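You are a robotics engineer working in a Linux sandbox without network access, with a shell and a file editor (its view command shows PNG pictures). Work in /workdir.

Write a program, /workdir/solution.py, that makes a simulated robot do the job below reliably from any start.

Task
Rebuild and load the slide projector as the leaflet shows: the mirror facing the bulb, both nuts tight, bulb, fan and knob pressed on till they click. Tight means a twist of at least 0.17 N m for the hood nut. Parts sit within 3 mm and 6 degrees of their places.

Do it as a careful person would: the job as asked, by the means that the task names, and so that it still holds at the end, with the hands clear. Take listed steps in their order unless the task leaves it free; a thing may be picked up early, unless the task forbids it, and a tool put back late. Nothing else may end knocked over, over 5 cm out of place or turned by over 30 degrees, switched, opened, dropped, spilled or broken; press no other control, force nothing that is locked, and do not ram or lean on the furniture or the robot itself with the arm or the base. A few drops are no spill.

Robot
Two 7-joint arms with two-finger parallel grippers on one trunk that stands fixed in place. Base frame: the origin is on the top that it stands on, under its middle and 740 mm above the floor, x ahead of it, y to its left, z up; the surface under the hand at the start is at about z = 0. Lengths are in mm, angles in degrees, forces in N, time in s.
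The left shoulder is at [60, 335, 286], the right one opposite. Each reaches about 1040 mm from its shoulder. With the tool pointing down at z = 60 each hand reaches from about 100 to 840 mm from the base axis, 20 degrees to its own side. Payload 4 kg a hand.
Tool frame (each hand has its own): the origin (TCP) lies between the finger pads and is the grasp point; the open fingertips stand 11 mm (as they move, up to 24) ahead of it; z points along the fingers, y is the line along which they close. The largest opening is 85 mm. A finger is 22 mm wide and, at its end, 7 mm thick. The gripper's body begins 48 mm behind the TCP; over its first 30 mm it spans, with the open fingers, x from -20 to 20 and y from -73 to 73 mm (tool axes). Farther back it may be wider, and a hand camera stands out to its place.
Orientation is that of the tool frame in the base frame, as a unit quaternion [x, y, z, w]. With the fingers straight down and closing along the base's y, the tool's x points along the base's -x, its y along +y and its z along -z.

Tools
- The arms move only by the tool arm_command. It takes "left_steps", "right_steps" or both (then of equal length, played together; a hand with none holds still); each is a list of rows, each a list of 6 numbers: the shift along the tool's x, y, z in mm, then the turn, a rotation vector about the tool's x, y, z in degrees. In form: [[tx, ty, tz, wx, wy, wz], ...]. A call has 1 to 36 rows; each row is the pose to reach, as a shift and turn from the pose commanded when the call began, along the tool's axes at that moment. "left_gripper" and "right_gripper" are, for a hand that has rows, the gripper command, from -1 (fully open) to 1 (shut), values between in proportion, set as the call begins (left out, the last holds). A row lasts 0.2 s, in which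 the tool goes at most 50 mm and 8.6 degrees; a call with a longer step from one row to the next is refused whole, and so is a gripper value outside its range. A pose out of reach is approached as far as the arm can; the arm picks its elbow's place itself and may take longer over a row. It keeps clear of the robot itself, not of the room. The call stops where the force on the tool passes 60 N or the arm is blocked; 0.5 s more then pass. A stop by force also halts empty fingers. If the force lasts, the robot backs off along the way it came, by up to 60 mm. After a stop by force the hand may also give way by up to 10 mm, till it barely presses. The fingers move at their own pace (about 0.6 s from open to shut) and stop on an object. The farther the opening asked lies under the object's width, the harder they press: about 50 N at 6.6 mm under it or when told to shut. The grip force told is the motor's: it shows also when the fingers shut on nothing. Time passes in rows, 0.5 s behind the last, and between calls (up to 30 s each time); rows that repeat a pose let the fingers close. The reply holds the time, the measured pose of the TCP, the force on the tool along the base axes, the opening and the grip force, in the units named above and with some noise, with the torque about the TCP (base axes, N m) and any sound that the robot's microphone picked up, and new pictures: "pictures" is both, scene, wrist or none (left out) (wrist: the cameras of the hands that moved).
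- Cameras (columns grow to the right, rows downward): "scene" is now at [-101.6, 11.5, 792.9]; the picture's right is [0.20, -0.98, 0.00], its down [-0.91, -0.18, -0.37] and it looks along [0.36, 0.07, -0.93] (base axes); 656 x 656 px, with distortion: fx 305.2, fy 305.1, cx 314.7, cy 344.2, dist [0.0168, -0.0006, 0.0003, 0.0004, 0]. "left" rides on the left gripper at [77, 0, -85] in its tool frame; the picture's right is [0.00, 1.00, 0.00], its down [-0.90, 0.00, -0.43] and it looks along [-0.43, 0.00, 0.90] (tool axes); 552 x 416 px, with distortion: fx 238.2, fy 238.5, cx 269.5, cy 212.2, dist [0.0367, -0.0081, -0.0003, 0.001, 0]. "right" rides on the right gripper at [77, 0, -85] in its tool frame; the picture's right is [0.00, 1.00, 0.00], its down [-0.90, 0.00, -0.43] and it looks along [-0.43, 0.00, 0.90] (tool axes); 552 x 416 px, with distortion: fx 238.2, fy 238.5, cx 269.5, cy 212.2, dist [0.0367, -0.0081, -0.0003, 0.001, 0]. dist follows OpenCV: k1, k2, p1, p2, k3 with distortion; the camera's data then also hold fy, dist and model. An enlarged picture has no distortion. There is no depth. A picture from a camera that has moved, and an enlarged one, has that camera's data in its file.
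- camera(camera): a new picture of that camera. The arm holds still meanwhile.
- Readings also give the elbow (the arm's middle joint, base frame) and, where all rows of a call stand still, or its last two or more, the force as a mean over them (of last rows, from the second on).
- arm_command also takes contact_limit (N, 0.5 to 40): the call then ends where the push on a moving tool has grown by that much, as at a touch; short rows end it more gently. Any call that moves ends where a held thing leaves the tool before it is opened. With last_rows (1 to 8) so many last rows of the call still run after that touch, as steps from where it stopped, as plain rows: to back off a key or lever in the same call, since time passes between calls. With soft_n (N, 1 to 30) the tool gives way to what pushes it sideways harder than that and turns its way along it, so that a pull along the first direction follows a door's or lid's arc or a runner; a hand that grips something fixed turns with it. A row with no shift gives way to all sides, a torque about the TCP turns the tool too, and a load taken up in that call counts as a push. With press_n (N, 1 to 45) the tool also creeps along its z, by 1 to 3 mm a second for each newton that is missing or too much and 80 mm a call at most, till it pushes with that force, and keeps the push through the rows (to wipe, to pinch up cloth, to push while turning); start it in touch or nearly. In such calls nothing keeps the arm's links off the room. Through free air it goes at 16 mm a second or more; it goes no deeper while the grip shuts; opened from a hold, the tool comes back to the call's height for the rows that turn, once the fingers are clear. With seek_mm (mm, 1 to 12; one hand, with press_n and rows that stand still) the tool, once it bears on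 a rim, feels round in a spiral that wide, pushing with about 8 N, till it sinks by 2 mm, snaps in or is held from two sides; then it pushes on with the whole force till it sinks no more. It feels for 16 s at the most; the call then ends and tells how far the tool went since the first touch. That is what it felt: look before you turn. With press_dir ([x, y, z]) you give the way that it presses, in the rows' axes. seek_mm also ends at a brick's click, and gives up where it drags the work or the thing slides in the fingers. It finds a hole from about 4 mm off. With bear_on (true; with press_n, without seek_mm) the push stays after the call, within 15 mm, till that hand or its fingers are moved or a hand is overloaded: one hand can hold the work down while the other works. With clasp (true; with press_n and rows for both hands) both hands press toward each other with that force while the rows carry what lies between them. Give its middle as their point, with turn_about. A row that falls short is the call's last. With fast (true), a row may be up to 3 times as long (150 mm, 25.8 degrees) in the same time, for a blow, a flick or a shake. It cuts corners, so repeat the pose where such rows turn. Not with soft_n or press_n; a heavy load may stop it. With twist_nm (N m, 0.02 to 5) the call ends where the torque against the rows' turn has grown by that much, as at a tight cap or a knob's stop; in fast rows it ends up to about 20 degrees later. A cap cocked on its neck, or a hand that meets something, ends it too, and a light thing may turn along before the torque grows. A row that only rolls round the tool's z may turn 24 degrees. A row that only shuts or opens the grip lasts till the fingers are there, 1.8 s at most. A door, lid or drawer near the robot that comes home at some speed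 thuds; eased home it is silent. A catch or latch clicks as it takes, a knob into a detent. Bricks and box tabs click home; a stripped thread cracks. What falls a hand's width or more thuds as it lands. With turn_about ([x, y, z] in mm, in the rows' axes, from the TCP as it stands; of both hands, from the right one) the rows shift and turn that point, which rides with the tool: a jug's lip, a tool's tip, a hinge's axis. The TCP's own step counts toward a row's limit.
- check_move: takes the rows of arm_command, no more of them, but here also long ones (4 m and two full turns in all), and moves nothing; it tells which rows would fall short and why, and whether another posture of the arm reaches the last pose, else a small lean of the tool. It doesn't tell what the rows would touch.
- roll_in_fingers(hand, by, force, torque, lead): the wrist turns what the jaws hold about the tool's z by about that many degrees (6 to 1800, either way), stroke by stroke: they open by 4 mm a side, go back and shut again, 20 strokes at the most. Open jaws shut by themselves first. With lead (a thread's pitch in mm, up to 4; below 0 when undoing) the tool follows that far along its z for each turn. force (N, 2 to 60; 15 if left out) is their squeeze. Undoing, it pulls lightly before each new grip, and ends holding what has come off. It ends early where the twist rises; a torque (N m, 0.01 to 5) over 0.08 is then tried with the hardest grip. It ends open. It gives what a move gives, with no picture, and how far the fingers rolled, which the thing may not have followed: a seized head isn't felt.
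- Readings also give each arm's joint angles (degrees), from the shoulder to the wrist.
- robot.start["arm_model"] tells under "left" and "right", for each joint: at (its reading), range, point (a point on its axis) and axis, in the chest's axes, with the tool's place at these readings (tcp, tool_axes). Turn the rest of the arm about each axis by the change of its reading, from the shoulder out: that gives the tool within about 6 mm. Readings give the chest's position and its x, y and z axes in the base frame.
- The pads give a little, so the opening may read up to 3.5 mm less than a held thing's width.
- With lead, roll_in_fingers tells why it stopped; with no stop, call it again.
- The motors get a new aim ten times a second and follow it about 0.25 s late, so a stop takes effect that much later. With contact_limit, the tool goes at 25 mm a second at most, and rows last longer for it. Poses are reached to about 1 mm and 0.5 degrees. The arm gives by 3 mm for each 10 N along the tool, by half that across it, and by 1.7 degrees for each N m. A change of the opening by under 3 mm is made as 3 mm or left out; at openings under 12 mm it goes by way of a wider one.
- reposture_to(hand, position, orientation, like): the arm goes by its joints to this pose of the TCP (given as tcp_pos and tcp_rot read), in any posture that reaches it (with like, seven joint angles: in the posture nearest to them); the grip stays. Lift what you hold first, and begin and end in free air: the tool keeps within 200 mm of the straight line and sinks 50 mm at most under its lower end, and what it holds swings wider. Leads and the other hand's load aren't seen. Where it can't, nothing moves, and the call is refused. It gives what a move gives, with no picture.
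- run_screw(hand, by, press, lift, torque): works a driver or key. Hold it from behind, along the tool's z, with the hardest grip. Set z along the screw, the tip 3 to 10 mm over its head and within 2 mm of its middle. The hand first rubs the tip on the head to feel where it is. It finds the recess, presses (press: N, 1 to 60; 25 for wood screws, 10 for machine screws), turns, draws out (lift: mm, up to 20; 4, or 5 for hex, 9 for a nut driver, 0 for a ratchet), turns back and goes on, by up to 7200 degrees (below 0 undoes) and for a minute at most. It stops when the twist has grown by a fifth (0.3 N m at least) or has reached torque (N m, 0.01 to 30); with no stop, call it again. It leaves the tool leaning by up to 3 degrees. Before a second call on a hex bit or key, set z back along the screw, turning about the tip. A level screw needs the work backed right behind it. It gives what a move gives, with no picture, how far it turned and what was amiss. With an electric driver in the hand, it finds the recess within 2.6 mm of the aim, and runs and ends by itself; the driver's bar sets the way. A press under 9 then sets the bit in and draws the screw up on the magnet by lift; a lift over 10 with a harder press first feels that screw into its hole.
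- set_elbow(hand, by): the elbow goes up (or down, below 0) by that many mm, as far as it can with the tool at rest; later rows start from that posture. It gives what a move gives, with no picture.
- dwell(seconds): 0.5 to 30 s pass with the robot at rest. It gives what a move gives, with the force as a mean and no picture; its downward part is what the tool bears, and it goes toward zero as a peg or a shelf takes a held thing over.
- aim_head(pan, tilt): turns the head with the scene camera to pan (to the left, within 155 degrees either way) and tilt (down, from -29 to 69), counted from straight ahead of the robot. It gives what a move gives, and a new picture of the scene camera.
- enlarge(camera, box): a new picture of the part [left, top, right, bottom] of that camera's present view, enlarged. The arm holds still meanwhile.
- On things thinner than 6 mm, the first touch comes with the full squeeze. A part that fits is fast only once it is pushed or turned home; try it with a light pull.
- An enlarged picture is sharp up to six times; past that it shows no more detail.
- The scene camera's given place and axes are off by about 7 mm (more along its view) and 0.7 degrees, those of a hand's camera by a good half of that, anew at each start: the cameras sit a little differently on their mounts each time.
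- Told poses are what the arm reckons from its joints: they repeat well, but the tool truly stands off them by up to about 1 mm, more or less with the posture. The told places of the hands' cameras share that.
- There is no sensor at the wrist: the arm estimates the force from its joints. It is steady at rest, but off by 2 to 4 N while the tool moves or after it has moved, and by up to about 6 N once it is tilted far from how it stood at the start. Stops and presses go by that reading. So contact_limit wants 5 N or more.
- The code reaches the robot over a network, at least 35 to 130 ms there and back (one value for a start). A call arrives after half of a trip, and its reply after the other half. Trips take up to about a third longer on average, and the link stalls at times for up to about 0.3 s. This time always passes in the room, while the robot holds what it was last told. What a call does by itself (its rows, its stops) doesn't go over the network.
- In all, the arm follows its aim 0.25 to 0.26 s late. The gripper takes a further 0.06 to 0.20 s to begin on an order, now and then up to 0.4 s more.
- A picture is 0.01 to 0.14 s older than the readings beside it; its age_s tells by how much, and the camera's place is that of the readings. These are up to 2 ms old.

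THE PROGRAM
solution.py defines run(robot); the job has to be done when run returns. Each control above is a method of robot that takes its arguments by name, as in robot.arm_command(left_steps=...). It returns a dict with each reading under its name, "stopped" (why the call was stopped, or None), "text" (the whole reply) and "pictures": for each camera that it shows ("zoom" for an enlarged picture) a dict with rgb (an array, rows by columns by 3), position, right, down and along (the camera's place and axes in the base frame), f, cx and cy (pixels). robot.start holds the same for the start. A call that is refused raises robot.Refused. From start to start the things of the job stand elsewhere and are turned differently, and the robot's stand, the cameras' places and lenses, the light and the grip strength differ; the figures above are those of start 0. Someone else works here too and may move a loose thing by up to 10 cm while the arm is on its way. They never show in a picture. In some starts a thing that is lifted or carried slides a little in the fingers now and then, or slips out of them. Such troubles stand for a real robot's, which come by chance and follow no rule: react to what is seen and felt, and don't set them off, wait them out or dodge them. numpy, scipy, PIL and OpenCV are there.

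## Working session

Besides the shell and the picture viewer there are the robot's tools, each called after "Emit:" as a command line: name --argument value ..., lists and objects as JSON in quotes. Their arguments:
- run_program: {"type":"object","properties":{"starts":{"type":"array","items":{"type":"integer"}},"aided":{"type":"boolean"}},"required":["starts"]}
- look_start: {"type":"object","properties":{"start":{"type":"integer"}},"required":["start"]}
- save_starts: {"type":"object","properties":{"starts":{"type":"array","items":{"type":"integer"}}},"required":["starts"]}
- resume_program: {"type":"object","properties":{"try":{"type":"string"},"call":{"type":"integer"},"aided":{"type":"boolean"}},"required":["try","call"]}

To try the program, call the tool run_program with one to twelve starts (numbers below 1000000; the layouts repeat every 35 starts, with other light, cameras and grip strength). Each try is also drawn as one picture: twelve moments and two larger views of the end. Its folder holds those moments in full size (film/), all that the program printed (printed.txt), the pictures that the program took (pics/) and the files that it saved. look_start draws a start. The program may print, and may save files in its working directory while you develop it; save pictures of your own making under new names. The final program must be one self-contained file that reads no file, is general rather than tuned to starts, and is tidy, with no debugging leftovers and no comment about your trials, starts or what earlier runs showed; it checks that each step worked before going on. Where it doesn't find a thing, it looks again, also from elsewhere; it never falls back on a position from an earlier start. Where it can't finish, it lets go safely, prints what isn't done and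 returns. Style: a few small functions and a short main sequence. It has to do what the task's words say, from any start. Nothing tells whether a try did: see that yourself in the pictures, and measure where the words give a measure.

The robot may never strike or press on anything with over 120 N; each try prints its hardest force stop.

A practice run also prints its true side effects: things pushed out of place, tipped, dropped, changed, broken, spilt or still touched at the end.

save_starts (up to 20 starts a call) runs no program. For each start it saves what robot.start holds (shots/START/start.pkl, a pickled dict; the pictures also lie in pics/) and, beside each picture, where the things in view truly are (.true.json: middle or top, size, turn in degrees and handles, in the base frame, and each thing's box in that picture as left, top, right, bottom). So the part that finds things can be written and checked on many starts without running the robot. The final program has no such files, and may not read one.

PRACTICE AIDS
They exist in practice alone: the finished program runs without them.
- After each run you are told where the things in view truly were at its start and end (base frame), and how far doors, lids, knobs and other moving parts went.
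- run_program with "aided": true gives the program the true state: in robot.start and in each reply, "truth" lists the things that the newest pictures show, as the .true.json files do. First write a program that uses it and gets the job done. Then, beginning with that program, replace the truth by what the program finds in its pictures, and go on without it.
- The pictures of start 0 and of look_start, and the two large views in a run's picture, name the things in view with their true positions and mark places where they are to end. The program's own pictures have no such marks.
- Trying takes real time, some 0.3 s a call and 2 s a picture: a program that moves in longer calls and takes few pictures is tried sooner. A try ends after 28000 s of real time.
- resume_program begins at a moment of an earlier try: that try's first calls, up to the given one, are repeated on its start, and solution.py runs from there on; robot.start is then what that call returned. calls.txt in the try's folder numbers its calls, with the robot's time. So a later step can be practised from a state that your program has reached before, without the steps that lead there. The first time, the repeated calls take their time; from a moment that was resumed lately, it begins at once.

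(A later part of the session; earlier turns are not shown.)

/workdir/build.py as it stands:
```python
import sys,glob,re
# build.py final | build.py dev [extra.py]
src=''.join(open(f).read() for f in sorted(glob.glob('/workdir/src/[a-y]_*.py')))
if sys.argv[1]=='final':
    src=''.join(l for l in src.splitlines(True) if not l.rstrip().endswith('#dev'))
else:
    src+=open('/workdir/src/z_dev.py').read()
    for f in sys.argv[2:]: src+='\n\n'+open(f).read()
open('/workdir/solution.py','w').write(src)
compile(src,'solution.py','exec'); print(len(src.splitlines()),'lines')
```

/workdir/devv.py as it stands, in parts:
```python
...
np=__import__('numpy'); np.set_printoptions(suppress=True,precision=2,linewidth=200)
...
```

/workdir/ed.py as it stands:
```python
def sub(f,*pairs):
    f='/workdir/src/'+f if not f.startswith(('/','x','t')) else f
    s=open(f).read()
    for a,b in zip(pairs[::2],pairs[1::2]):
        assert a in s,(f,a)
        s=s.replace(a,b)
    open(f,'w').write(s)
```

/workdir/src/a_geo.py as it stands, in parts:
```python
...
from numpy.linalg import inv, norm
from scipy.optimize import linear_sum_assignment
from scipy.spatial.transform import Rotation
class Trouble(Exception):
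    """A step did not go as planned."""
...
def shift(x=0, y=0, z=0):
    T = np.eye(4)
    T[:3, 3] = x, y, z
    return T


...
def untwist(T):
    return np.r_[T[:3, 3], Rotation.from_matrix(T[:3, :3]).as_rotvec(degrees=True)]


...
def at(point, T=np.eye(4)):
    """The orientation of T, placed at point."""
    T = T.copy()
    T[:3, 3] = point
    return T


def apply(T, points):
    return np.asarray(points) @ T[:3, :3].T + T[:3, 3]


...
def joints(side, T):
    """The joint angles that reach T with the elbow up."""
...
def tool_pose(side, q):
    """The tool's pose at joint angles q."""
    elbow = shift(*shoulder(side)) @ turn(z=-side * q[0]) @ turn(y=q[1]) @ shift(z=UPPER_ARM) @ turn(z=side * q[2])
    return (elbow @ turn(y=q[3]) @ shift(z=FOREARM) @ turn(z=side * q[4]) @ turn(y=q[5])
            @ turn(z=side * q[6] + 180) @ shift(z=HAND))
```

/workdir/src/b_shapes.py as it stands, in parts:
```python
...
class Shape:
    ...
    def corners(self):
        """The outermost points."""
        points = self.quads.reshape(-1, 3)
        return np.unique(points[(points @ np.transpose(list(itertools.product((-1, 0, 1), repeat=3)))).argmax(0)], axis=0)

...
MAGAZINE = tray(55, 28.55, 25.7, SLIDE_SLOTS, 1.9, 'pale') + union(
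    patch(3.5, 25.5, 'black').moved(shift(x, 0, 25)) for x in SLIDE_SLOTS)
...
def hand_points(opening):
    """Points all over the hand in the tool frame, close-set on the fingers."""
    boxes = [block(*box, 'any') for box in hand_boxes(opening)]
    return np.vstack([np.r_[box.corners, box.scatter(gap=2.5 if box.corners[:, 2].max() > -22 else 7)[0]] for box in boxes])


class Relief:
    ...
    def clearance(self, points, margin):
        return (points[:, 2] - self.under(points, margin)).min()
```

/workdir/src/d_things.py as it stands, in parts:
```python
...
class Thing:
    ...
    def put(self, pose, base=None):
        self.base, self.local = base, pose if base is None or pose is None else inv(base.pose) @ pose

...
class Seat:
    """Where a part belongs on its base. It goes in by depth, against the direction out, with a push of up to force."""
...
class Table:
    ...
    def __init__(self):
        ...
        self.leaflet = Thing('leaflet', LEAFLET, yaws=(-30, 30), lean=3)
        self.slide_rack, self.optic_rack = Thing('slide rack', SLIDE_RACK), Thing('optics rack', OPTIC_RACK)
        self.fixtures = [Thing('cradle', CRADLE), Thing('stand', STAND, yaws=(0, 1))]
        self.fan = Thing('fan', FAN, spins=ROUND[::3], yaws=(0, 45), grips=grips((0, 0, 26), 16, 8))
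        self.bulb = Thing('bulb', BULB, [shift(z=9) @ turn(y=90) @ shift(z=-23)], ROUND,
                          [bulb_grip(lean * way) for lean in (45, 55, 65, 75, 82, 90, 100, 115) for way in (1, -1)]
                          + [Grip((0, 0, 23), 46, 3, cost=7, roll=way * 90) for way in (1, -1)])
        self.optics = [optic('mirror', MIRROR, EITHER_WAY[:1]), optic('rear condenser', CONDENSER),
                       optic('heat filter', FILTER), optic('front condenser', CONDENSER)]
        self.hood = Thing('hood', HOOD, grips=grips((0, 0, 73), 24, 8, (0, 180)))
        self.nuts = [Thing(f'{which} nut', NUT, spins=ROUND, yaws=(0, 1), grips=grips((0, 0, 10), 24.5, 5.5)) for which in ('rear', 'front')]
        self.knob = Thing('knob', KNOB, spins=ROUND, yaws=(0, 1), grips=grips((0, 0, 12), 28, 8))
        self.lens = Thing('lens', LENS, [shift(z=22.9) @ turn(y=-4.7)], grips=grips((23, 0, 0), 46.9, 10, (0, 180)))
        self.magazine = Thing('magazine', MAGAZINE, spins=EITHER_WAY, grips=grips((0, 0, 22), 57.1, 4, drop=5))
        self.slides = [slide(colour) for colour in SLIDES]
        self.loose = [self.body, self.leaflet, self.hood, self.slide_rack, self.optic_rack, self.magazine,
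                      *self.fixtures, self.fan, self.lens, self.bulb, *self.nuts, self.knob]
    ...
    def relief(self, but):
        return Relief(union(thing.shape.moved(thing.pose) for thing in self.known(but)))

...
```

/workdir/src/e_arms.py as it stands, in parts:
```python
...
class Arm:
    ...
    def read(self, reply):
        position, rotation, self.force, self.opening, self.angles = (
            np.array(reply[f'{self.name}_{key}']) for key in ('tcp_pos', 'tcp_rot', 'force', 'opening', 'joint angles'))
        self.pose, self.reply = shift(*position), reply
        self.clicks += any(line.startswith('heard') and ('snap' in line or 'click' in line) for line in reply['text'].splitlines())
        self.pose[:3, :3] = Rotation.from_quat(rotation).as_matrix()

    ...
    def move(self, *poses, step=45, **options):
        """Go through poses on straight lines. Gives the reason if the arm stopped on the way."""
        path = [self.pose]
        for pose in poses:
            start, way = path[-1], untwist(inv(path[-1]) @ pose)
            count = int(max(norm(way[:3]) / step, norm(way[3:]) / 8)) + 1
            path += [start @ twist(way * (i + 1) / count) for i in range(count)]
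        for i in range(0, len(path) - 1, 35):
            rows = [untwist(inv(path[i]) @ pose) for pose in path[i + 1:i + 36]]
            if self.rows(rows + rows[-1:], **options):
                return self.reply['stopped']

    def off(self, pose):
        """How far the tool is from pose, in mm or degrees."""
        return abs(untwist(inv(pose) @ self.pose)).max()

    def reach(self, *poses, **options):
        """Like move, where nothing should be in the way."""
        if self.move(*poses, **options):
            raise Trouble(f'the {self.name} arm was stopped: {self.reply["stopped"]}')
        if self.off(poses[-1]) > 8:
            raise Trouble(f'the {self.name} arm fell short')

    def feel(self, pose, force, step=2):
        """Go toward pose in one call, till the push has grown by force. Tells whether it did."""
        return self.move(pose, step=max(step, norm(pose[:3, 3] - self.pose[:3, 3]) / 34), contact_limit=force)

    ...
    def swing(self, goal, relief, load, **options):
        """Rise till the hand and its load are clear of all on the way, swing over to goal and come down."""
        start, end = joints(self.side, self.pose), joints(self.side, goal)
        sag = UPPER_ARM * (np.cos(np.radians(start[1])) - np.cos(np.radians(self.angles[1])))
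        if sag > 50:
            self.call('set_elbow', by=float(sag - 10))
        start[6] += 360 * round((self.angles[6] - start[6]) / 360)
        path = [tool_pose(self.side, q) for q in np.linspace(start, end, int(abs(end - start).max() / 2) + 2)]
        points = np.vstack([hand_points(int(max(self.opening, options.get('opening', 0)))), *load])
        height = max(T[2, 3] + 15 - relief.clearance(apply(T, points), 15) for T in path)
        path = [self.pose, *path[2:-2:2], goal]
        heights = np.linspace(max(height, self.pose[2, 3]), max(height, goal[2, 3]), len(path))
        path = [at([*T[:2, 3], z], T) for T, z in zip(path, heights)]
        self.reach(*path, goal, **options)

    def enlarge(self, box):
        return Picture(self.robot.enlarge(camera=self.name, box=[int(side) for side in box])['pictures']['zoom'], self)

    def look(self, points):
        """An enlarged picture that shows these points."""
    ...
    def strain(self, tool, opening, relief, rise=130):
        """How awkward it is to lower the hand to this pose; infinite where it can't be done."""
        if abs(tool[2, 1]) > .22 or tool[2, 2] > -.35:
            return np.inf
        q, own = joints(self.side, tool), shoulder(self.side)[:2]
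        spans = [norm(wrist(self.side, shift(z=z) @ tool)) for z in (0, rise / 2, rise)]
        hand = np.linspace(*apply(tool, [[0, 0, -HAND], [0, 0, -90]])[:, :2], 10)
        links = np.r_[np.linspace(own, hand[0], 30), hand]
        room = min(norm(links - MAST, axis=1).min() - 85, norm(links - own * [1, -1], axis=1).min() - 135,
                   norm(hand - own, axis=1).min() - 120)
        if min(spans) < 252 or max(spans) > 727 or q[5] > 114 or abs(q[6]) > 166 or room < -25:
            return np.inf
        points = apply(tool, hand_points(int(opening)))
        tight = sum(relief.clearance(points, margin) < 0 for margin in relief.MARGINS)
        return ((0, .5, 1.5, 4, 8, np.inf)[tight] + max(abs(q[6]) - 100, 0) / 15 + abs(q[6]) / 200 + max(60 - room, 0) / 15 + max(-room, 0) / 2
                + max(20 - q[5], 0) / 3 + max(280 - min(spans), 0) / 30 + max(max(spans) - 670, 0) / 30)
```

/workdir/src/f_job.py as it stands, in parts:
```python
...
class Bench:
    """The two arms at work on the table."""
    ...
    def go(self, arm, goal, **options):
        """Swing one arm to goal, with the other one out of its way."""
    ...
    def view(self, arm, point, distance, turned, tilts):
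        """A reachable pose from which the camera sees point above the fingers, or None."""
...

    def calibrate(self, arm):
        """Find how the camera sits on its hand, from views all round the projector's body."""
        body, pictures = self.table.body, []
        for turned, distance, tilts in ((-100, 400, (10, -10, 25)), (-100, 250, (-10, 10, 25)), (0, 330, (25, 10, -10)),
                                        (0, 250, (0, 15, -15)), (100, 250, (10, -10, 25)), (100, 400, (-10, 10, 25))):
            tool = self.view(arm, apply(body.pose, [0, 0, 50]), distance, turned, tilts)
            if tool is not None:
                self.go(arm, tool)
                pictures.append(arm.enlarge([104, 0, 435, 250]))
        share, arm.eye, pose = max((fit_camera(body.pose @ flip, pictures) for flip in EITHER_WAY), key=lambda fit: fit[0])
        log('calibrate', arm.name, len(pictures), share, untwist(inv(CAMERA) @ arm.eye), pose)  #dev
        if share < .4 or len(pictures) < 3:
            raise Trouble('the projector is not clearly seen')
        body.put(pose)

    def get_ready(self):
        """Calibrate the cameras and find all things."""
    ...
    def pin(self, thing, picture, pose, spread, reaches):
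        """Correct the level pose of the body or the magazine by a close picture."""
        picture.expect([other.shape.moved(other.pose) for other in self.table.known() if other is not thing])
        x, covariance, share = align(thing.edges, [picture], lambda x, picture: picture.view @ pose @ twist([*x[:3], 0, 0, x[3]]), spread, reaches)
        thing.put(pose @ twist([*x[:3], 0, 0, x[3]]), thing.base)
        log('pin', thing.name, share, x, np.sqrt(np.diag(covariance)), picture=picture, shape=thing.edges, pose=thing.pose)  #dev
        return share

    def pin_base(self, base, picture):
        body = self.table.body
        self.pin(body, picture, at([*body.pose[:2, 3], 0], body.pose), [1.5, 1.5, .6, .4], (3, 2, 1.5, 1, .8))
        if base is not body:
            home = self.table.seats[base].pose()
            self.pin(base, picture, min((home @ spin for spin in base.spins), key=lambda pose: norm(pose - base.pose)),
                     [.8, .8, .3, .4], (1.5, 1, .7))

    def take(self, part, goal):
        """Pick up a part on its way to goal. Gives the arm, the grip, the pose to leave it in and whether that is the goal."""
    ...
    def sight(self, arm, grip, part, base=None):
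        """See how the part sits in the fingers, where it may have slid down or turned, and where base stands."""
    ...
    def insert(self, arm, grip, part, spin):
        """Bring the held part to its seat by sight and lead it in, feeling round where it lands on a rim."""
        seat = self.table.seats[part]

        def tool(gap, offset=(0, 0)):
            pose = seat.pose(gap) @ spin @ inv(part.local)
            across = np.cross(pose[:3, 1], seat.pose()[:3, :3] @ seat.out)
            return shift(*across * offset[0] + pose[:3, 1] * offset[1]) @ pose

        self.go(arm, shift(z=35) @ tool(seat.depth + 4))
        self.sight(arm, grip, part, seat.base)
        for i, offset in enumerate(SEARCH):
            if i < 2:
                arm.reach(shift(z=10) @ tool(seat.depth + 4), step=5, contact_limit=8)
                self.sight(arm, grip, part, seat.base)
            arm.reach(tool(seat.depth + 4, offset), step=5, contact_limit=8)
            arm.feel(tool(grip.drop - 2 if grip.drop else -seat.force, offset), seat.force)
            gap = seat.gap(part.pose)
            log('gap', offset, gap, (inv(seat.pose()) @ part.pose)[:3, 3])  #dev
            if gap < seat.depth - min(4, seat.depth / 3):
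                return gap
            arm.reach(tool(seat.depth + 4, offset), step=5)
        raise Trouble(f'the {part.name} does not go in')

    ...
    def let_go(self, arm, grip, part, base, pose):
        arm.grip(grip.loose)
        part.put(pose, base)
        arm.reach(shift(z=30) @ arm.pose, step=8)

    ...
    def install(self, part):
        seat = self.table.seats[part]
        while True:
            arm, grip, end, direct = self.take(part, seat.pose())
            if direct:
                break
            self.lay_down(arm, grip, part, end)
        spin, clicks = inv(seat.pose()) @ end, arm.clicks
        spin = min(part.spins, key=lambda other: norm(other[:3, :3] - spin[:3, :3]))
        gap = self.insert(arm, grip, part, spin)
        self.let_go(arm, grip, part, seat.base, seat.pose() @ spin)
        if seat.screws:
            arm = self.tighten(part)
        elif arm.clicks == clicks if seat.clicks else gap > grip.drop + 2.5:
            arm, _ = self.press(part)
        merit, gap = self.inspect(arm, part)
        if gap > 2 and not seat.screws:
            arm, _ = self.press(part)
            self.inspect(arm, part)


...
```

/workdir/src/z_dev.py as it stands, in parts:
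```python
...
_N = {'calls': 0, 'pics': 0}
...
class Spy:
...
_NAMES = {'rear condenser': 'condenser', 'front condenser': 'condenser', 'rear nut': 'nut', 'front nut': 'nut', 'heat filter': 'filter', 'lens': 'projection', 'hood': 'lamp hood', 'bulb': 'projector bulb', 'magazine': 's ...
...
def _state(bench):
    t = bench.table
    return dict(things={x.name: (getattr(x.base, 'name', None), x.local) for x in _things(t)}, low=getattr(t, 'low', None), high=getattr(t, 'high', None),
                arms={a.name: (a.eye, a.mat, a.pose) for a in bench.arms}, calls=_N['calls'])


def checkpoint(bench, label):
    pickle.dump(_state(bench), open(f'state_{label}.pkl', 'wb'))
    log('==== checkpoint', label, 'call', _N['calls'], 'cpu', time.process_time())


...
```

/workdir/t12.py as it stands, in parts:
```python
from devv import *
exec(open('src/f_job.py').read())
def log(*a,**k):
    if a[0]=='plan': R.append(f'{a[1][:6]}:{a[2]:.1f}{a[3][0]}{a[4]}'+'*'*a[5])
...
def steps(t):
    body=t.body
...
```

View /workdir/tmp/m.jpg

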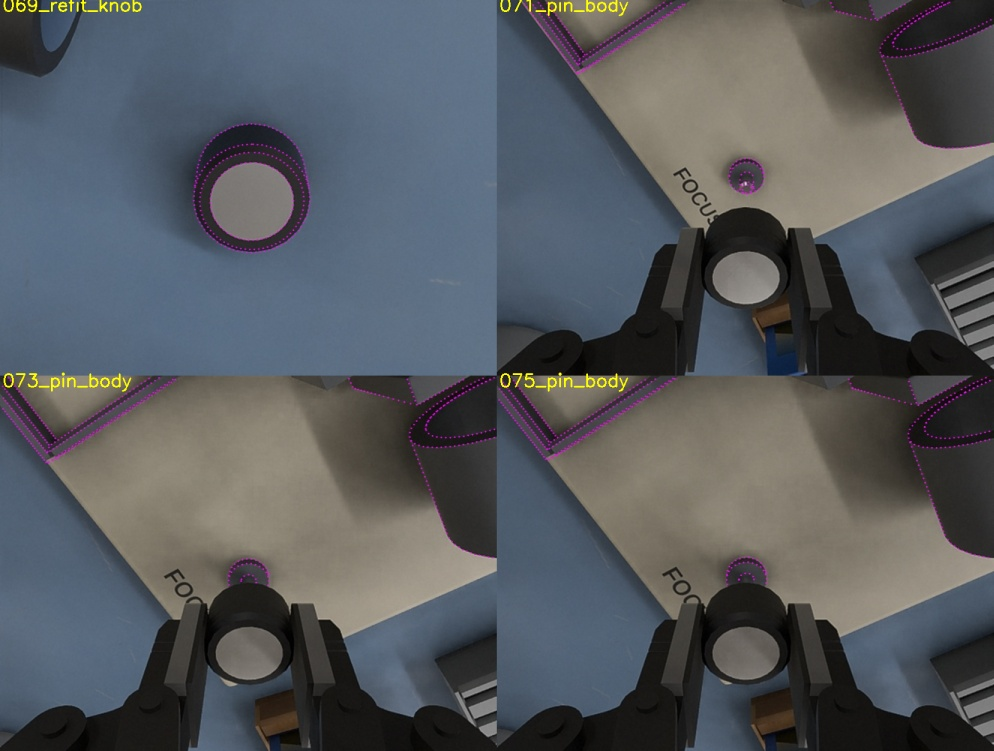

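```bash
cd /workdir; ./lg 020_start9 "checkpoint lens" | head -48 | cut -c1-150; ./dm 020_start9 2 0.85 84 87 90 99
```

```text
==== checkpoint lens call 283 cpu 76.95 
plan magazine 2.18 right 0 False 
refit magazine 1.23 [-0.45 -0.26 1.75] [-0.03 -0. -0.63] [84]
held magazine 0.58 [0.25 0.38 0.51 0.13 0.51 0.28] 0.58 [85]
truth err(tool) [ 0.04 -0.4 0.97] tilt 0 mine 0.62 
pin body 0.49 [ 0.64 -0.79 0.08 0.06] [0.25 0.42 0.56 0.23] [86]
held magazine 0.61 [ 0.11 0.01 -0.15 -0.09 0.15 -0.07] 0.61 [87]
truth err(tool) [ 0.05 -0.23 0.82] tilt 1 mine 0.21 
pin body 0.49 [ 0.19 -0.25 0.02 -0.1 ] [0.2 0.37 0.55 0.18] [88]
gap (0, 0) 2.66 [0.07 0.43 2.66] 
pin body 0.53 [-0.3 -1.16 -0.05 0.05] [0.2 0.19 0.57 0.17] [89]
inspect magazine 0.88 2.38 [0.88 0.88 0.87 0.59 0.39] [90]
truth err(tool) [-0.92 1.23 -0.19] tilt 0 mine 0.00 
press 16 -0.35 0 
pin body 0.53 [ 0.36 0.26 -0.01 -0.06] [0.21 0.16 0.56 0.14] [91]
inspect magazine 1.03 1.48 [1.03 0.9 0.85 0.54 0.56] [92]
truth err(tool) [-1.11 -0.06 -0.17] tilt 0 mine 0.00 
==== checkpoint magazine call 306 cpu 80.34 
plan white slide 1.76 left 0 False 
refit slide rack 1.14 [-0.5 -1.76 -0.07] [-0.02 0. 0.6 ] [93]
held white slide 0.96 [-0.25 0.18 -0.07 -0.09 -0.34 -0.08] 0.96 [94]
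truth err(tool) [-0.58 -1.17 -0.1 ] tilt 0 mine 0.24 
pin body 0.48 [-0.8 0.37 -0.05 0.11] [0.36 0.44 0.59 0.29] [95]
pin magazine 0.77 [ 1.22 0.12 -0.03 0.11] [0.17 0.15 0.25 0.17] [96]
held white slide 0.96 [-0.01 0.05 -0.04 -0.05 -0.09 -0.05] 0.96 [97]
truth err(tool) [-0.1 -1.06 -0.36] tilt 1 mine 0.14 
pin body 0.50 [ 0.1 -1.35 0.04 0.17] [0.32 0.28 0.58 0.24] [98]
pin magazine 0.50 [ 0.98 0.31 0.04 -0.04] [0.22 0.14 0.25 0.17] [99]
gap (0, 0) 21.56 [-0.82 -0.21 21.56] 
held white slide 0.96 [-0.04 -0.02 0.05 0.07 -0.04 -0.03] 0.96 [100]
truth err(tool) [ 0.45 -0.78 -0.71] tilt 0 mine 0.26 
pin body 0.61 [-0.22 0.01 0.17 0.12] [0.27 0.22 0.52 0.19] [101]
pin magazine 0.52 [ 0.79 0.32 0.01 -0.04] [0.21 0.14 0.24 0.18] [102]
gap (0, 0) 21.40 [-0.05 -0.47 21.4 ] 
gap (1.8, 0) 21.31 [ 2.03 0.36 21.31] 
gap (-1.8, 0) 21.40 [-1.63 0.76 21.4 ] 
gap (0, 1.6) -0.19 [-0.24 2.26 -0.19] 
pin body 0.58 [-0.03 -0.44 -0.12 0.01] [0.28 0.2 0.52 0.2 ] [103]
pin magazine 0.60 [0.55 0.47 0.03 0.01] [0.17 0.12 0.25 0.18] [104]
inspect white slide 0.37 -0.43 [ 0.37 0.37 -0.02 0.1 0.31] [105]
truth err(tool) [ 0.41 1.02 -0.09] tilt 0 mine 0.00 
==== checkpoint white_slide call 337 cpu 83.05 
plan blue slide 1.78 left 0 False 
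refit slide rack 1.20 [ 0.11 0.14 -0.37] [ 0. 0. -0.09] [106]
held blue slide 0.82 [-0.21 0.13 -0.14 -0.18 -0.55 -0.22] 0.82 [107]
truth err(tool) [ 0.35 -0.58 -1.03] tilt 0 mine 0.62 
pin body 0.59 [-0.06 -0.23 0.12 0.04] [0.29 0.35 0.56 0.26] [108]
pin magazine 0.59 [ 0.4 0.36 -0.03 -0.03] [0.15 0.16 0.26 0.21] [109]
```

View /workdir/tmp/m.jpg

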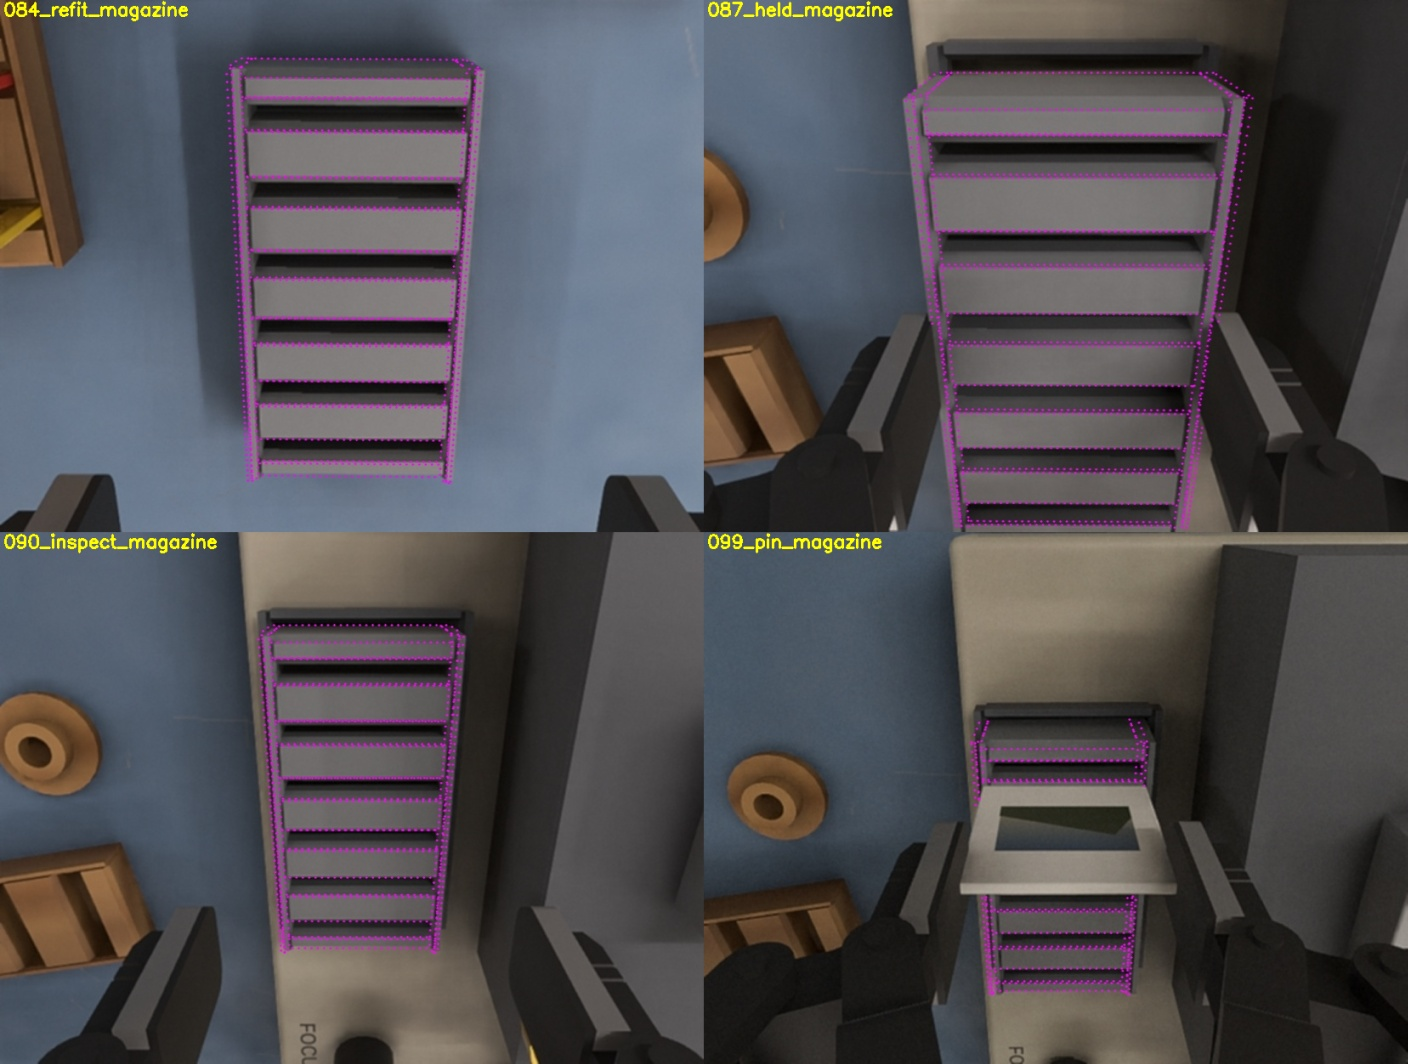

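```bash
cd /workdir; cat > /tmp/e.py <<'EOF'
import sys; sys.path.insert(0,'/workdir')
from ed import sub
sub('e_arms.py',
"""        for i in range(0, len(path) - 1, 35):
            rows = [untwist(inv(path[i]) @ pose) for pose in path[i + 1:i + 36]]
            if self.rows(rows + rows[-1:], **options):
                return self.reply['stopped']
""",
"""        for i in range(1, len(path), 35):
            rows = [untwist(inv(self.pose) @ pose) for pose in path[i:i + 35]]
            if self.rows(rows + rows[-1:], **options):
                return self.reply['stopped']
            if self.off(path[i:i + 35][-1]) > 8:
                return 'it fell short'
""",
"""        if self.move(*poses, **options):
            raise Trouble(f'the {self.name} arm was stopped: {self.reply["stopped"]}')
        if self.off(poses[-1]) > 8:
            raise Trouble(f'the {self.name} arm fell short')
""",
"""        reason = self.move(*poses, **options)
        if reason:
            raise Trouble(f'the {self.name} arm did not get there: {reason}')
""",
"""        path = [tool_pose(self.side, q) for q in np.linspace(start, end, int(abs(end - start).max() / 2) + 2)]
        points = np.vstack([hand_points(int(max(self.opening, options.get('opening', 0)))), *load])
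        height = max(T[2, 3] + 15 - relief.clearance(apply(T, points), 15) for T in path)
        path = [self.pose, *path[2:-2:2], goal]
        heights = np.linspace(max(height, self.pose[2, 3]), max(height, goal[2, 3]), len(path))
        path = [at([*T[:2, 3], z], T) for T, z in zip(path, heights)]
        self.reach(*path, goal, **options)
""",
"""        steps = np.linspace(start, end, 2 * int(abs(end - start).max() / 4) + 3)
        path = [self.pose, *(tool_pose(self.side, q) for q in steps[1:-1]), goal]
        points = np.vstack([hand_points(int(max(self.opening, options.get('opening', 0)))), *load])
        heights = maximum_filter1d([T[2, 3] + 15 - relief.clearance(apply(T, points), 15) for T in path], 5)
        heights = np.maximum(heights, np.linspace(self.pose[2, 3], goal[2, 3], len(path)))
        heights = np.minimum(np.maximum.accumulate(heights), np.maximum.accumulate(heights[::-1])[::-1])
        self.reach(*[at([*T[:2, 3], z], T) for T, z in zip(path, heights)][::2], goal, **options)
""",
"""        if min(spans) < 252 or max(spans) > 727 or q[5] > 114 or abs(q[6]) > 166 or room < -25:
            return np.inf
""",
"""        if min(spans) < 252 or max(spans) > 727 or abs(q[6]) > 166 or room < -25 or joints(self.side, shift(z=.6 * rise) @ tool)[5] > 115:
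            return np.inf
""")
sub('a_geo.py',"from scipy.optimize","from scipy.ndimage import maximum_filter1d\nfrom scipy.optimize")
sub('f_job.py',
"""    def calibrate(self, arm):""",
"""    def look_round(self, point, distance, count=3):
        \"\"\"Pictures of what lies round a point, from sides that differ as much as may be.\"\"\"
        choices = {arm: [self.view(arm, point, distance, turned, [tilt]) for tilt in (-25, -10, 10, 25, 40) for turned in range(-120, 121, 30)]
                   for arm in self.arms}
        choices = {arm: [tool for tool in tools if tool is not None] for arm, tools in choices.items()}
        arm = max(choices, key=lambda arm: len(choices[arm]) + 5 * (arm.off(arm.rest) > 20))
        pictures, seen = [], [np.array([0, 0, -2])]
        for _ in range(min(count, len(choices[arm]))):
            tool = max(choices[arm], key=lambda tool: min(norm(tool[:3, 2] - way) for way in seen) - arm.off(tool) / 2000)
            self.go(arm, tool, opening=85)
            pictures.append(arm.enlarge([104, 0, 435, 250]))
            seen.append(tool[:3, 2])
        return pictures

    def calibrate(self, arm):""",
"""            home = self.table.seats[base].pose()
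            self.pin(base, picture, min((home @ spin for spin in base.spins), key=lambda pose: norm(pose - base.pose)),
                     [.8, .8, .3, .4], (1.5, 1, .7))
""",
"""            self.pin(base, picture, self.table.seats[base].pose(), [.8, .8, .3, .4], (1.5, 1, .7))
""",
"self.let_go(arm, grip, part, seat.base, seat.pose() @ spin)","self.let_go(arm, grip, part, seat.base, seat.pose())")
EOF
python3 /tmp/e.py
cat > x3.py <<'EOF'
START = int(os.getcwd().rstrip('/').split('start')[-1]) if 'start' in os.getcwd() else -1

def seek_insert(self, arm, grip, part, spin):
    seat = self.table.seats[part]
    def tool(gap, offset=(0, 0)):
        pose = seat.pose(gap) @ spin @ inv(part.local)
        across = np.cross(pose[:3, 1], seat.pose()[:3, :3] @ seat.out)
        return shift(*across * offset[0] + pose[:3, 1] * offset[1]) @ pose
    self.go(arm, shift(z=35) @ tool(seat.depth + 4))
    self.sight(arm, grip, part, seat.base)
    offsets = [(2.8, 0), (0, 2.2), (-1.2, -1.2), (0, 0), (0, 0)] if part.name not in ('yellow slide','green slide','red slide','orange slide','front condenser') else [(0,0),(0,0)]
    for i, offset in enumerate(offsets):
        arm.reach(shift(z=10) @ tool(seat.depth + 4), step=5, contact_limit=8)
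        self.sight(arm, grip, part, seat.base)
        arm.reach(tool(seat.depth + 4, offset), step=5, contact_limit=8)
        clicks = arm.clicks
        arm.feel(tool(-6, offset), 6)
        gap0 = seat.gap(part.pose); t0 = arm.reply['t']
        if gap0 > 2.5:
            way = (seat.pose()[:3, :3] @ -seat.out) @ arm.pose[:3, :3]
            arm.rows([np.zeros(6)] * 2, press_n=11, seek_mm=4, press_dir=way.tolist())
        gap = seat.gap(part.pose)
        log('seek', part.name, offset, gap0, gap, (inv(seat.pose()) @ part.pose)[:3, 3], arm.reply['t'] - t0, arm.force, str(arm.reply['stopped'])[:150])
        log('gap', offset, gap)
        if (offset == (0, 0) or arm.clicks > clicks) and gap < seat.depth - 3:
            return gap
        arm.reach(shift(*seat.pose()[:3, :3] @ seat.out * (seat.depth + 4 - gap)) @ arm.pose, step=5)
    raise Trouble(f'the {part.name} does not go in')

def keep(label, pictures, **more):
    pickle.dump(dict(pics=[(p.data, p.tool, p.arm.name, p.opening) for p in pictures], state=_state(_N['bench']), truth=_N.get('truth'), **more), open(f'drop_{label}.pkl', 'wb'))
    for p in pictures: log('look', label, picture=p)

def run(robot):
    bench = _N['bench'] = Bench(Spy(robot)); t = bench.table
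    rnd = np.random.default_rng(START)
    bench.get_ready(); checkpoint(bench, 'ready')
    keep('mirror0', bench.look_round(t.optics[0].pose[:3, 3], 220), before=t.optics[0].pose)
    if START < 35:
        Bench.insert = seek_insert
        if START in (0, 8):
            arm = bench.arms[0] if t.magazine.pose[1, 3] > 0 else bench.arms[1]
            ps = []
            for turned, tilt in ((-90, 30), (0, 30), (90, 30), (45, 0), (-45, -20)):
                tool = bench.view(arm, t.magazine.pose[:3, 3] + [0, 0, 20], 190, turned, [tilt])
                if tool is not None:
                    bench.go(arm, tool); ps.append(arm.look(apply(t.magazine.pose, MAGAZINE.corners)))
            keep('magazine0', ps, before=t.magazine.pose)
        for part in t.seats:
            try:
                bench.install(part)
            except Exception:
                log(traceback.format_exc())
                for arm in bench.arms:
                    if arm.off(arm.rest) > 20:
                        if part.base is arm and arm.opening > 1: return
                        part.put(None)
                        arm.move(shift(z=80) @ arm.pose, opening=85)
                if part in (t.magazine, t.hood): return
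            checkpoint(bench, part.name.replace(' ', '_'))
        return
    order = [*t.optics, t.fan, t.bulb, t.nuts[0], t.knob, t.lens, *t.slides[:4], t.magazine, t.hood]
    for part in order:
        try:
            seat = t.seats[part] if part not in t.slides else Seat(t.body, (-36, -56, 69), 22)
            arm, grip, end, direct = bench.take(part, seat.pose())
            goal = shift(z=55) @ end @ inv(part.local)
            reach = arm.reach
            def cut(*poses, **o):
                k = rnd.integers(1, 4) if rnd.random() < .5 else rnd.integers(1, len(poses) + 1)
                if k > 1: reach(*poses[:k - 1])
                before.append(part.pose)
                arm.move(*poses[max(k - 1, 0):k + 2], opening=min(grip.width + 25, 85))
            before = []
            arm.reach = cut
            try: bench.go(arm, goal)
            finally: del arm.reach
            part.put(None)
            point = np.r_[apply(before[0], part.shape.corners.mean(0))[:2], 20]
            pictures = bench.look_round(point, 330)
            keep(part.name.replace(' ', '_'), pictures, before=before[0], stop=arm.pose)
            key = _NAMES.get(part.name, part.name.replace(' slide', ' photo'))
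            log('dropped', part.name, before[0][:3, 3], [(x['centre'], x.get('tilt'), x.get('yaw')) for x in _N.get('truth') or [] if key in x['name']])
        except Exception:
            log(traceback.format_exc())
            part.put(None)
            for arm in bench.arms:
                if arm.off(arm.rest) > 20: arm.move(shift(z=60) @ arm.pose, opening=85)
EOF
python3 build.py dev x3.py; OMP_NUM_THREADS=1 timeout 500 python3 t12.py 2>&1 | tail -15 | cut -c1-260
```

```text
1360 lines
```

```bash
cd /workdir; cat t12.py; (time OMP_NUM_THREADS=1 timeout 200 python3 -u t12.py 0 6 2>&1 | tail -15 | cut -c1-260)
```

```text
from devv import *
exec(open('src/f_job.py').read())
def log(*a,**k):
    if a[0]=='plan': R.append(f'{a[1][:6]}:{a[2]:.1f}{a[3][0]}{a[4]}'+'*'*a[5])
class Rob: start={f'{h}_{k}':v for h in('left','right') for k,v in dict(tcp_pos=[0,0,0],tcp_rot=[0,0,0,1],force=[0,0,0],opening=85).items()}|{'left_joint angles':[0]*7,'right_joint angles':[0]*7}
def layout(s):
    b=Bench(Rob); t=b.table; by={x.name:x for x in (*t.loose,*t.optics,*t.slides)}
    for n,(ba,l) in pickle.load(open(f'tmp/layout{s}.pkl','rb')).items(): by[n].base,by[n].local=by.get(ba),l
    t.low,t.high=np.array([-50,-620]),np.array([640,640])
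    if s==3: t.nuts[0].put(shift(591.6,-157.7))
    return b,t
def steps(t):
    body=t.body
    return [(p,s.base,s.local) for p,s in t.seats.items()]
    S=[(t.fan, body, shift(*FAN_SHAFT, 44)), (t.bulb, body, shift(*SOCKET, 40))]
    S+=[(p, body, shift(x, AXIS, 65)) for p, x in zip(t.optics, OPTIC_SLOTS)]+[(t.hood, body, shift(-53.5, AXIS, 40))]
    S+=[(p, body, shift(*s, 102)) for p, s in zip(t.nuts, STUDS)]+[(t.knob, body, shift(*KNOB_SHAFT, 44)), (t.lens, body, shift(100.2, AXIS, 65)), (t.magazine, body, shift(*FRAME, 40))]
    return S+[(p, t.magazine, shift(x, 0, 31)) for p, x in zip(t.slides, SLIDE_SLOTS)]
if __name__=='__main__':
  for s in map(int,sys.argv[1:]):
    b,t=layout(s); R=[]
    for part,base,seat in steps(t):
        try:
            for _ in range(3):
                *_,end,done=b.plan(part,base.pose@seat)
                if done: break
                part.put(end)
        except Trouble: pass
        part.put(base.pose@seat,base)
    print(s,*R,round(time.process_time()))
Traceback (most recent call last):
  File "/workdir/t12.py", line 21, in <module>
    b,t=layout(s); R=[]
        ~~~~~~^^^
  File "/workdir/t12.py", line 7, in layout
    b=Bench(Rob); t=b.table; by={x.name:x for x in (*t.loose,*t.optics,*t.slides)}
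  File "<string>", line 9, in __init__
  File "/workdir/src/e_arms.py", line 17, in __init__
    self.read(robot.start)
    ~~~~~~~~~^^^^^^^^^^^^^
  File "/workdir/src/e_arms.py", line 23, in read
    self.clicks += any(line.startswith('heard') and ('snap' in line or 'click' in line) for line in reply['text'].splitlines())
                                                                                                    ~~~~~^^^^^^^^
KeyError: 'text'
real	0m0.651s
user	0m0.503s
sys	0m0.045s
```

```bash
cd /workdir; sed -i "s/|{'left_joint angles'/|{'text':'','left_joint angles'/" t12.py; python3 - <<'EOF'
s=open('/workdir/t12.py').read()
a=s.index("    S=[(t.fan"); b=s.index("if __name__")
open('/workdir/t12.py','w').write(s[:a]+s[b:])
EOF
(OMP_NUM_THREADS=1 timeout 500 python3 -u t12.py 0 1 2 3 4 5 2>&1 | tail -15 | cut -c1-330) & (OMP_NUM_THREADS=1 timeout 500 python3 -u t12.py 6 7 8 9 10 11 2>&1 | tail -15 | cut -c1-330); wait
```

```text
0 fan:5.8l6 bulb:5.5l3 mirror:7.7l41 rear c:5.2r28 heat f:4.8l16 front :6.0l2 hood:0.6l7 rear n:0.9r0 front :5.9r4 knob:3.9l4 lens:8.9l4 magazi:4.5r0 white :1.9l0 blue s:1.9l0 yellow:3.3l0 green :2.0l0 red sl:5.1l1 orange:4.8r4 9
1 fan:0.8l0 bulb:30.1r10* bulb:1.6l1 mirror:4.2r21 rear c:4.3l16 heat f:4.4l16 front :5.7r14 hood:0.6l7 rear n:0.8r0 front :0.5r0 knob:0.9r0 lens:2.1r0 magazi:1.8l0 white :2.3l0 blue s:1.7r0 yellow:4.5l0 green :1.8l0 red sl:3.9r2 orange:5.1r4 21
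2 fan:0.6r0 bulb:14.4r11* bulb:1.3l1 mirror:4.5l32 rear c:2.1r28 heat f:7.9r16 front :15.2l6 hood:0.3l7 rear n:2.4r2 front :3.5r2 knob:3.7r4 lens:4.7r0 magazi:7.1l0 white :3.5l1 blue s:1.8l0 yellow:3.7r2 green :1.9l0 red sl:4.1r2 orange:4.8r4 33
3 fan:1.7l2 bulb:13.6r15* bulb:0.5l1 mirror:4.3l16 rear c:3.5l30 heat f:4.1l14 front :5.7l14 hood:3.6l4 rear n:3.9r2 front :1.1l0 knob:0.5r0 lens:2.7r7 magazi:4.3r0 white :2.0l0 blue s:2.2l0 yellow:3.8l0 green :1.7l0 red sl:5.8l2 orange:6.6l7 46
4 fan:4.4l4 bulb:15.6r15* bulb:0.6l1 mirror:3.5r29 rear c:3.4r28 heat f:4.2l23 front :6.7l16 hood:3.0l9 rear n:1.4r0 front :0.5r0 knob:1.2r0 lens:5.1r7 magazi:4.2l0 white :3.5l0 blue s:1.7l0 yellow:6.0l0 green :1.8l0 red sl:7.1r6 orange:4.9r4 59
5 fan:6.7r4 bulb:4.8l0 mirror:4.3l32 rear c:2.8l30 heat f:4.2l16 front :7.4l16 hood:2.7l9 rear n:0.6r0 front :1.3r0 knob:0.5r0 lens:5.1r7 magazi:4.4l0 white :5.2r4 blue s:1.8l0 yellow:11.8r6 green :1.9l0 red sl:9.4r6 orange:4.9r4 66
6 fan:1.9l2 bulb:13.2r13* bulb:0.5l1 mirror:1.3r28 rear c:1.4r35 heat f:3.4r14 front :8.3r14 hood:3.3l0 rear n:1.2l0 front :0.5l0 knob:6.5l4 lens:4.3r0 magazi:2.0r0 white :4.2r2 blue s:2.3l0 yellow:5.3r4 green :3.0l0 red sl:5.2r4 orange:4.8r4 13
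7 fan:0.8l0 bulb:7.0l0 mirror:2.2l35 rear c:2.1l28 heat f:2.8l21 front :5.2l14 hood:0.4l7 rear n:1.6l0 front :2.2r2 knob:0.7r0 lens:4.3l7 magazi:4.4r0 white :4.1r0 blue s:1.9r0 yellow:6.0r2 green :1.7r0 red sl:3.8r2 orange:6.7r7 19
8 fan:1.7l0 bulb:4.9l0 mirror:6.3l25 rear c:5.7l18 heat f:12.0l4 front :8.2l18 hood:0.8l7 rear n:0.5l0 front :1.8l0 knob:2.2r0 lens:2.0r0 magazi:4.3r0 white :2.0l0 blue s:1.6r0 yellow:3.9l0 green :1.7r0 red sl:3.4r2 orange:5.4l4 26
9 fan:8.4r4 bulb:12.7l15* bulb:0.5r1 mirror:2.7r28 rear c:4.2l16 heat f:4.2l16 front :5.9r14 hood:0.6l0 rear n:4.4r4 front :0.6r0 knob:0.6r0 lens:5.8r2 magazi:2.2r0 white :1.8l0 blue s:1.8l0 yellow:1.8l0 green :1.8l0 red sl:3.4r2 orange:4.9r4 39
10 fan:0.7l0 bulb:12.5r15* bulb:0.4l1 mirror:3.3l30 rear c:4.5l32 heat f:4.3l16 front :5.0l0 hood:1.3l7 rear n:0.6l0 front :2.1r2 knob:0.5r0 lens:1.9r0 magazi:11.9r4* magazi:1.6r0 white :2.5l0 blue s:4.0r0 yellow:3.3l0 green :3.7l0 red sl:4.8l7 orange:5.3l7 54
11 fan:1.6l2 bulb:9.6l4 mirror:6.3r29 rear c:4.2l16 heat f:4.2l16 front :7.1l16 hood:2.8l0 rear n:3.7l2 front :3.3l2 knob:0.6r0 lens:4.6r7 magazi:4.8r0 white :2.6r7 blue s:1.8l0 yellow:2.2r0 green :1.8l0 red sl:3.6r2 orange:5.9r4 66
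```

```bash
cd /workdir; cat > /tmp/e.py <<'EOF'
import sys; sys.path.insert(0,'/workdir')
from ed import sub
sub('e_arms.py',
"""        if min(spans) < 252 or max(spans) > 727 or abs(q[6]) > 166 or room < -25 or joints(self.side, shift(z=.6 * rise) @ tool)[5] > 115:
            return np.inf
        points = apply(tool, hand_points(int(opening)))
""",
"""        if min(spans) < 252 or max(spans) > 727 or q[5] > 114 or abs(q[6]) > 166 or room < -25:
            return np.inf
        points = apply(tool, hand_points(int(opening)))
        if joints(self.side, shift(z=max(rise / 2, 40 - relief.clearance(points, 15))) @ tool)[5] > 115:
            return np.inf
""")
EOF
python3 /tmp/e.py; python3 build.py dev x3.py
(OMP_NUM_THREADS=1 timeout 500 python3 -u t12.py 0 1 2 3 4 5 2>&1 | tail -15 | cut -c1-130) & (OMP_NUM_THREADS=1 timeout 500 python3 -u t12.py 6 7 8 9 10 11 2>&1 | tail -15 | cut -c1-130); wait
```

```text
1362 lines
0 fan:5.8l6 bulb:5.4l3 mirror:7.7l41 rear c:5.2r28 heat f:4.8l16 front :6.0l2 hood:0.6l7 rear n:0.9r0 front :5.9r4 knob:3.9l4 lens
1 fan:0.8l0 bulb:30.1r10* bulb:1.6l1 mirror:4.2r21 rear c:4.3l16 heat f:4.4l16 front :5.7r14 hood:0.6l7 rear n:0.8r0 front :0.5r0 
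2 fan:0.6r0 bulb:14.4r11* bulb:1.3l1 mirror:4.5l32 rear c:2.1r28 heat f:7.9r16 front :15.2l6 hood:0.3l7 rear n:2.4r2 front :3.5r2 
3 fan:1.7l2 bulb:13.6r15* bulb:0.5l1 mirror:4.3l16 rear c:3.5l30 heat f:4.1l14 front :5.7l14 hood:3.6l4 rear n:3.9r2 front :1.1l0 
4 fan:4.4l4 bulb:15.6r15* bulb:0.6l1 mirror:3.5r29 rear c:3.4r28 heat f:4.2l23 front :6.7l16 hood:3.0l9 rear n:1.4r0 front :0.5r0 
5 fan:6.7r4 bulb:4.8l0 mirror:4.3l32 rear c:2.8l30 heat f:4.2l16 front :7.4l16 hood:2.7l9 rear n:0.6r0 front :1.3r0 knob:0.5r0 len
6 fan:1.9l2 bulb:13.2r13* bulb:0.5l1 mirror:1.3r28 rear c:1.4r35 heat f:3.4r14 front :8.3r14 hood:3.3l0 rear n:1.2l0 front :0.5l0 
7 fan:0.8l0 bulb:7.0l0 mirror:2.2l35 rear c:2.1l28 heat f:2.8l21 front :5.2l14 hood:0.4l7 rear n:1.6l0 front :2.2r2 knob:0.7r0 len
8 fan:1.7l0 bulb:4.9l0 mirror:6.3l25 rear c:5.7l18 heat f:12.0l4 front :8.2l18 hood:0.8l7 rear n:0.5l0 front :1.8l0 knob:2.2r0 len
9 fan:8.4r4 bulb:12.7l15* bulb:0.5r1 mirror:2.7r28 rear c:4.2l16 heat f:4.2l16 front :5.9r14 hood:0.6l0 rear n:4.4r4 front :0.6r0 
10 fan:0.7l0 bulb:12.5r15* bulb:0.4l1 mirror:3.3l30 rear c:4.5l32 heat f:4.3l16 front :5.0l0 hood:1.3l7 rear n:0.6l0 front :2.1r2 
11 fan:1.6l2 bulb:9.6l4 mirror:6.3r29 rear c:4.2l16 heat f:4.2l16 front :7.1l16 hood:2.8l0 rear n:3.7l2 front :3.3l2 knob:0.6r0 le
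```

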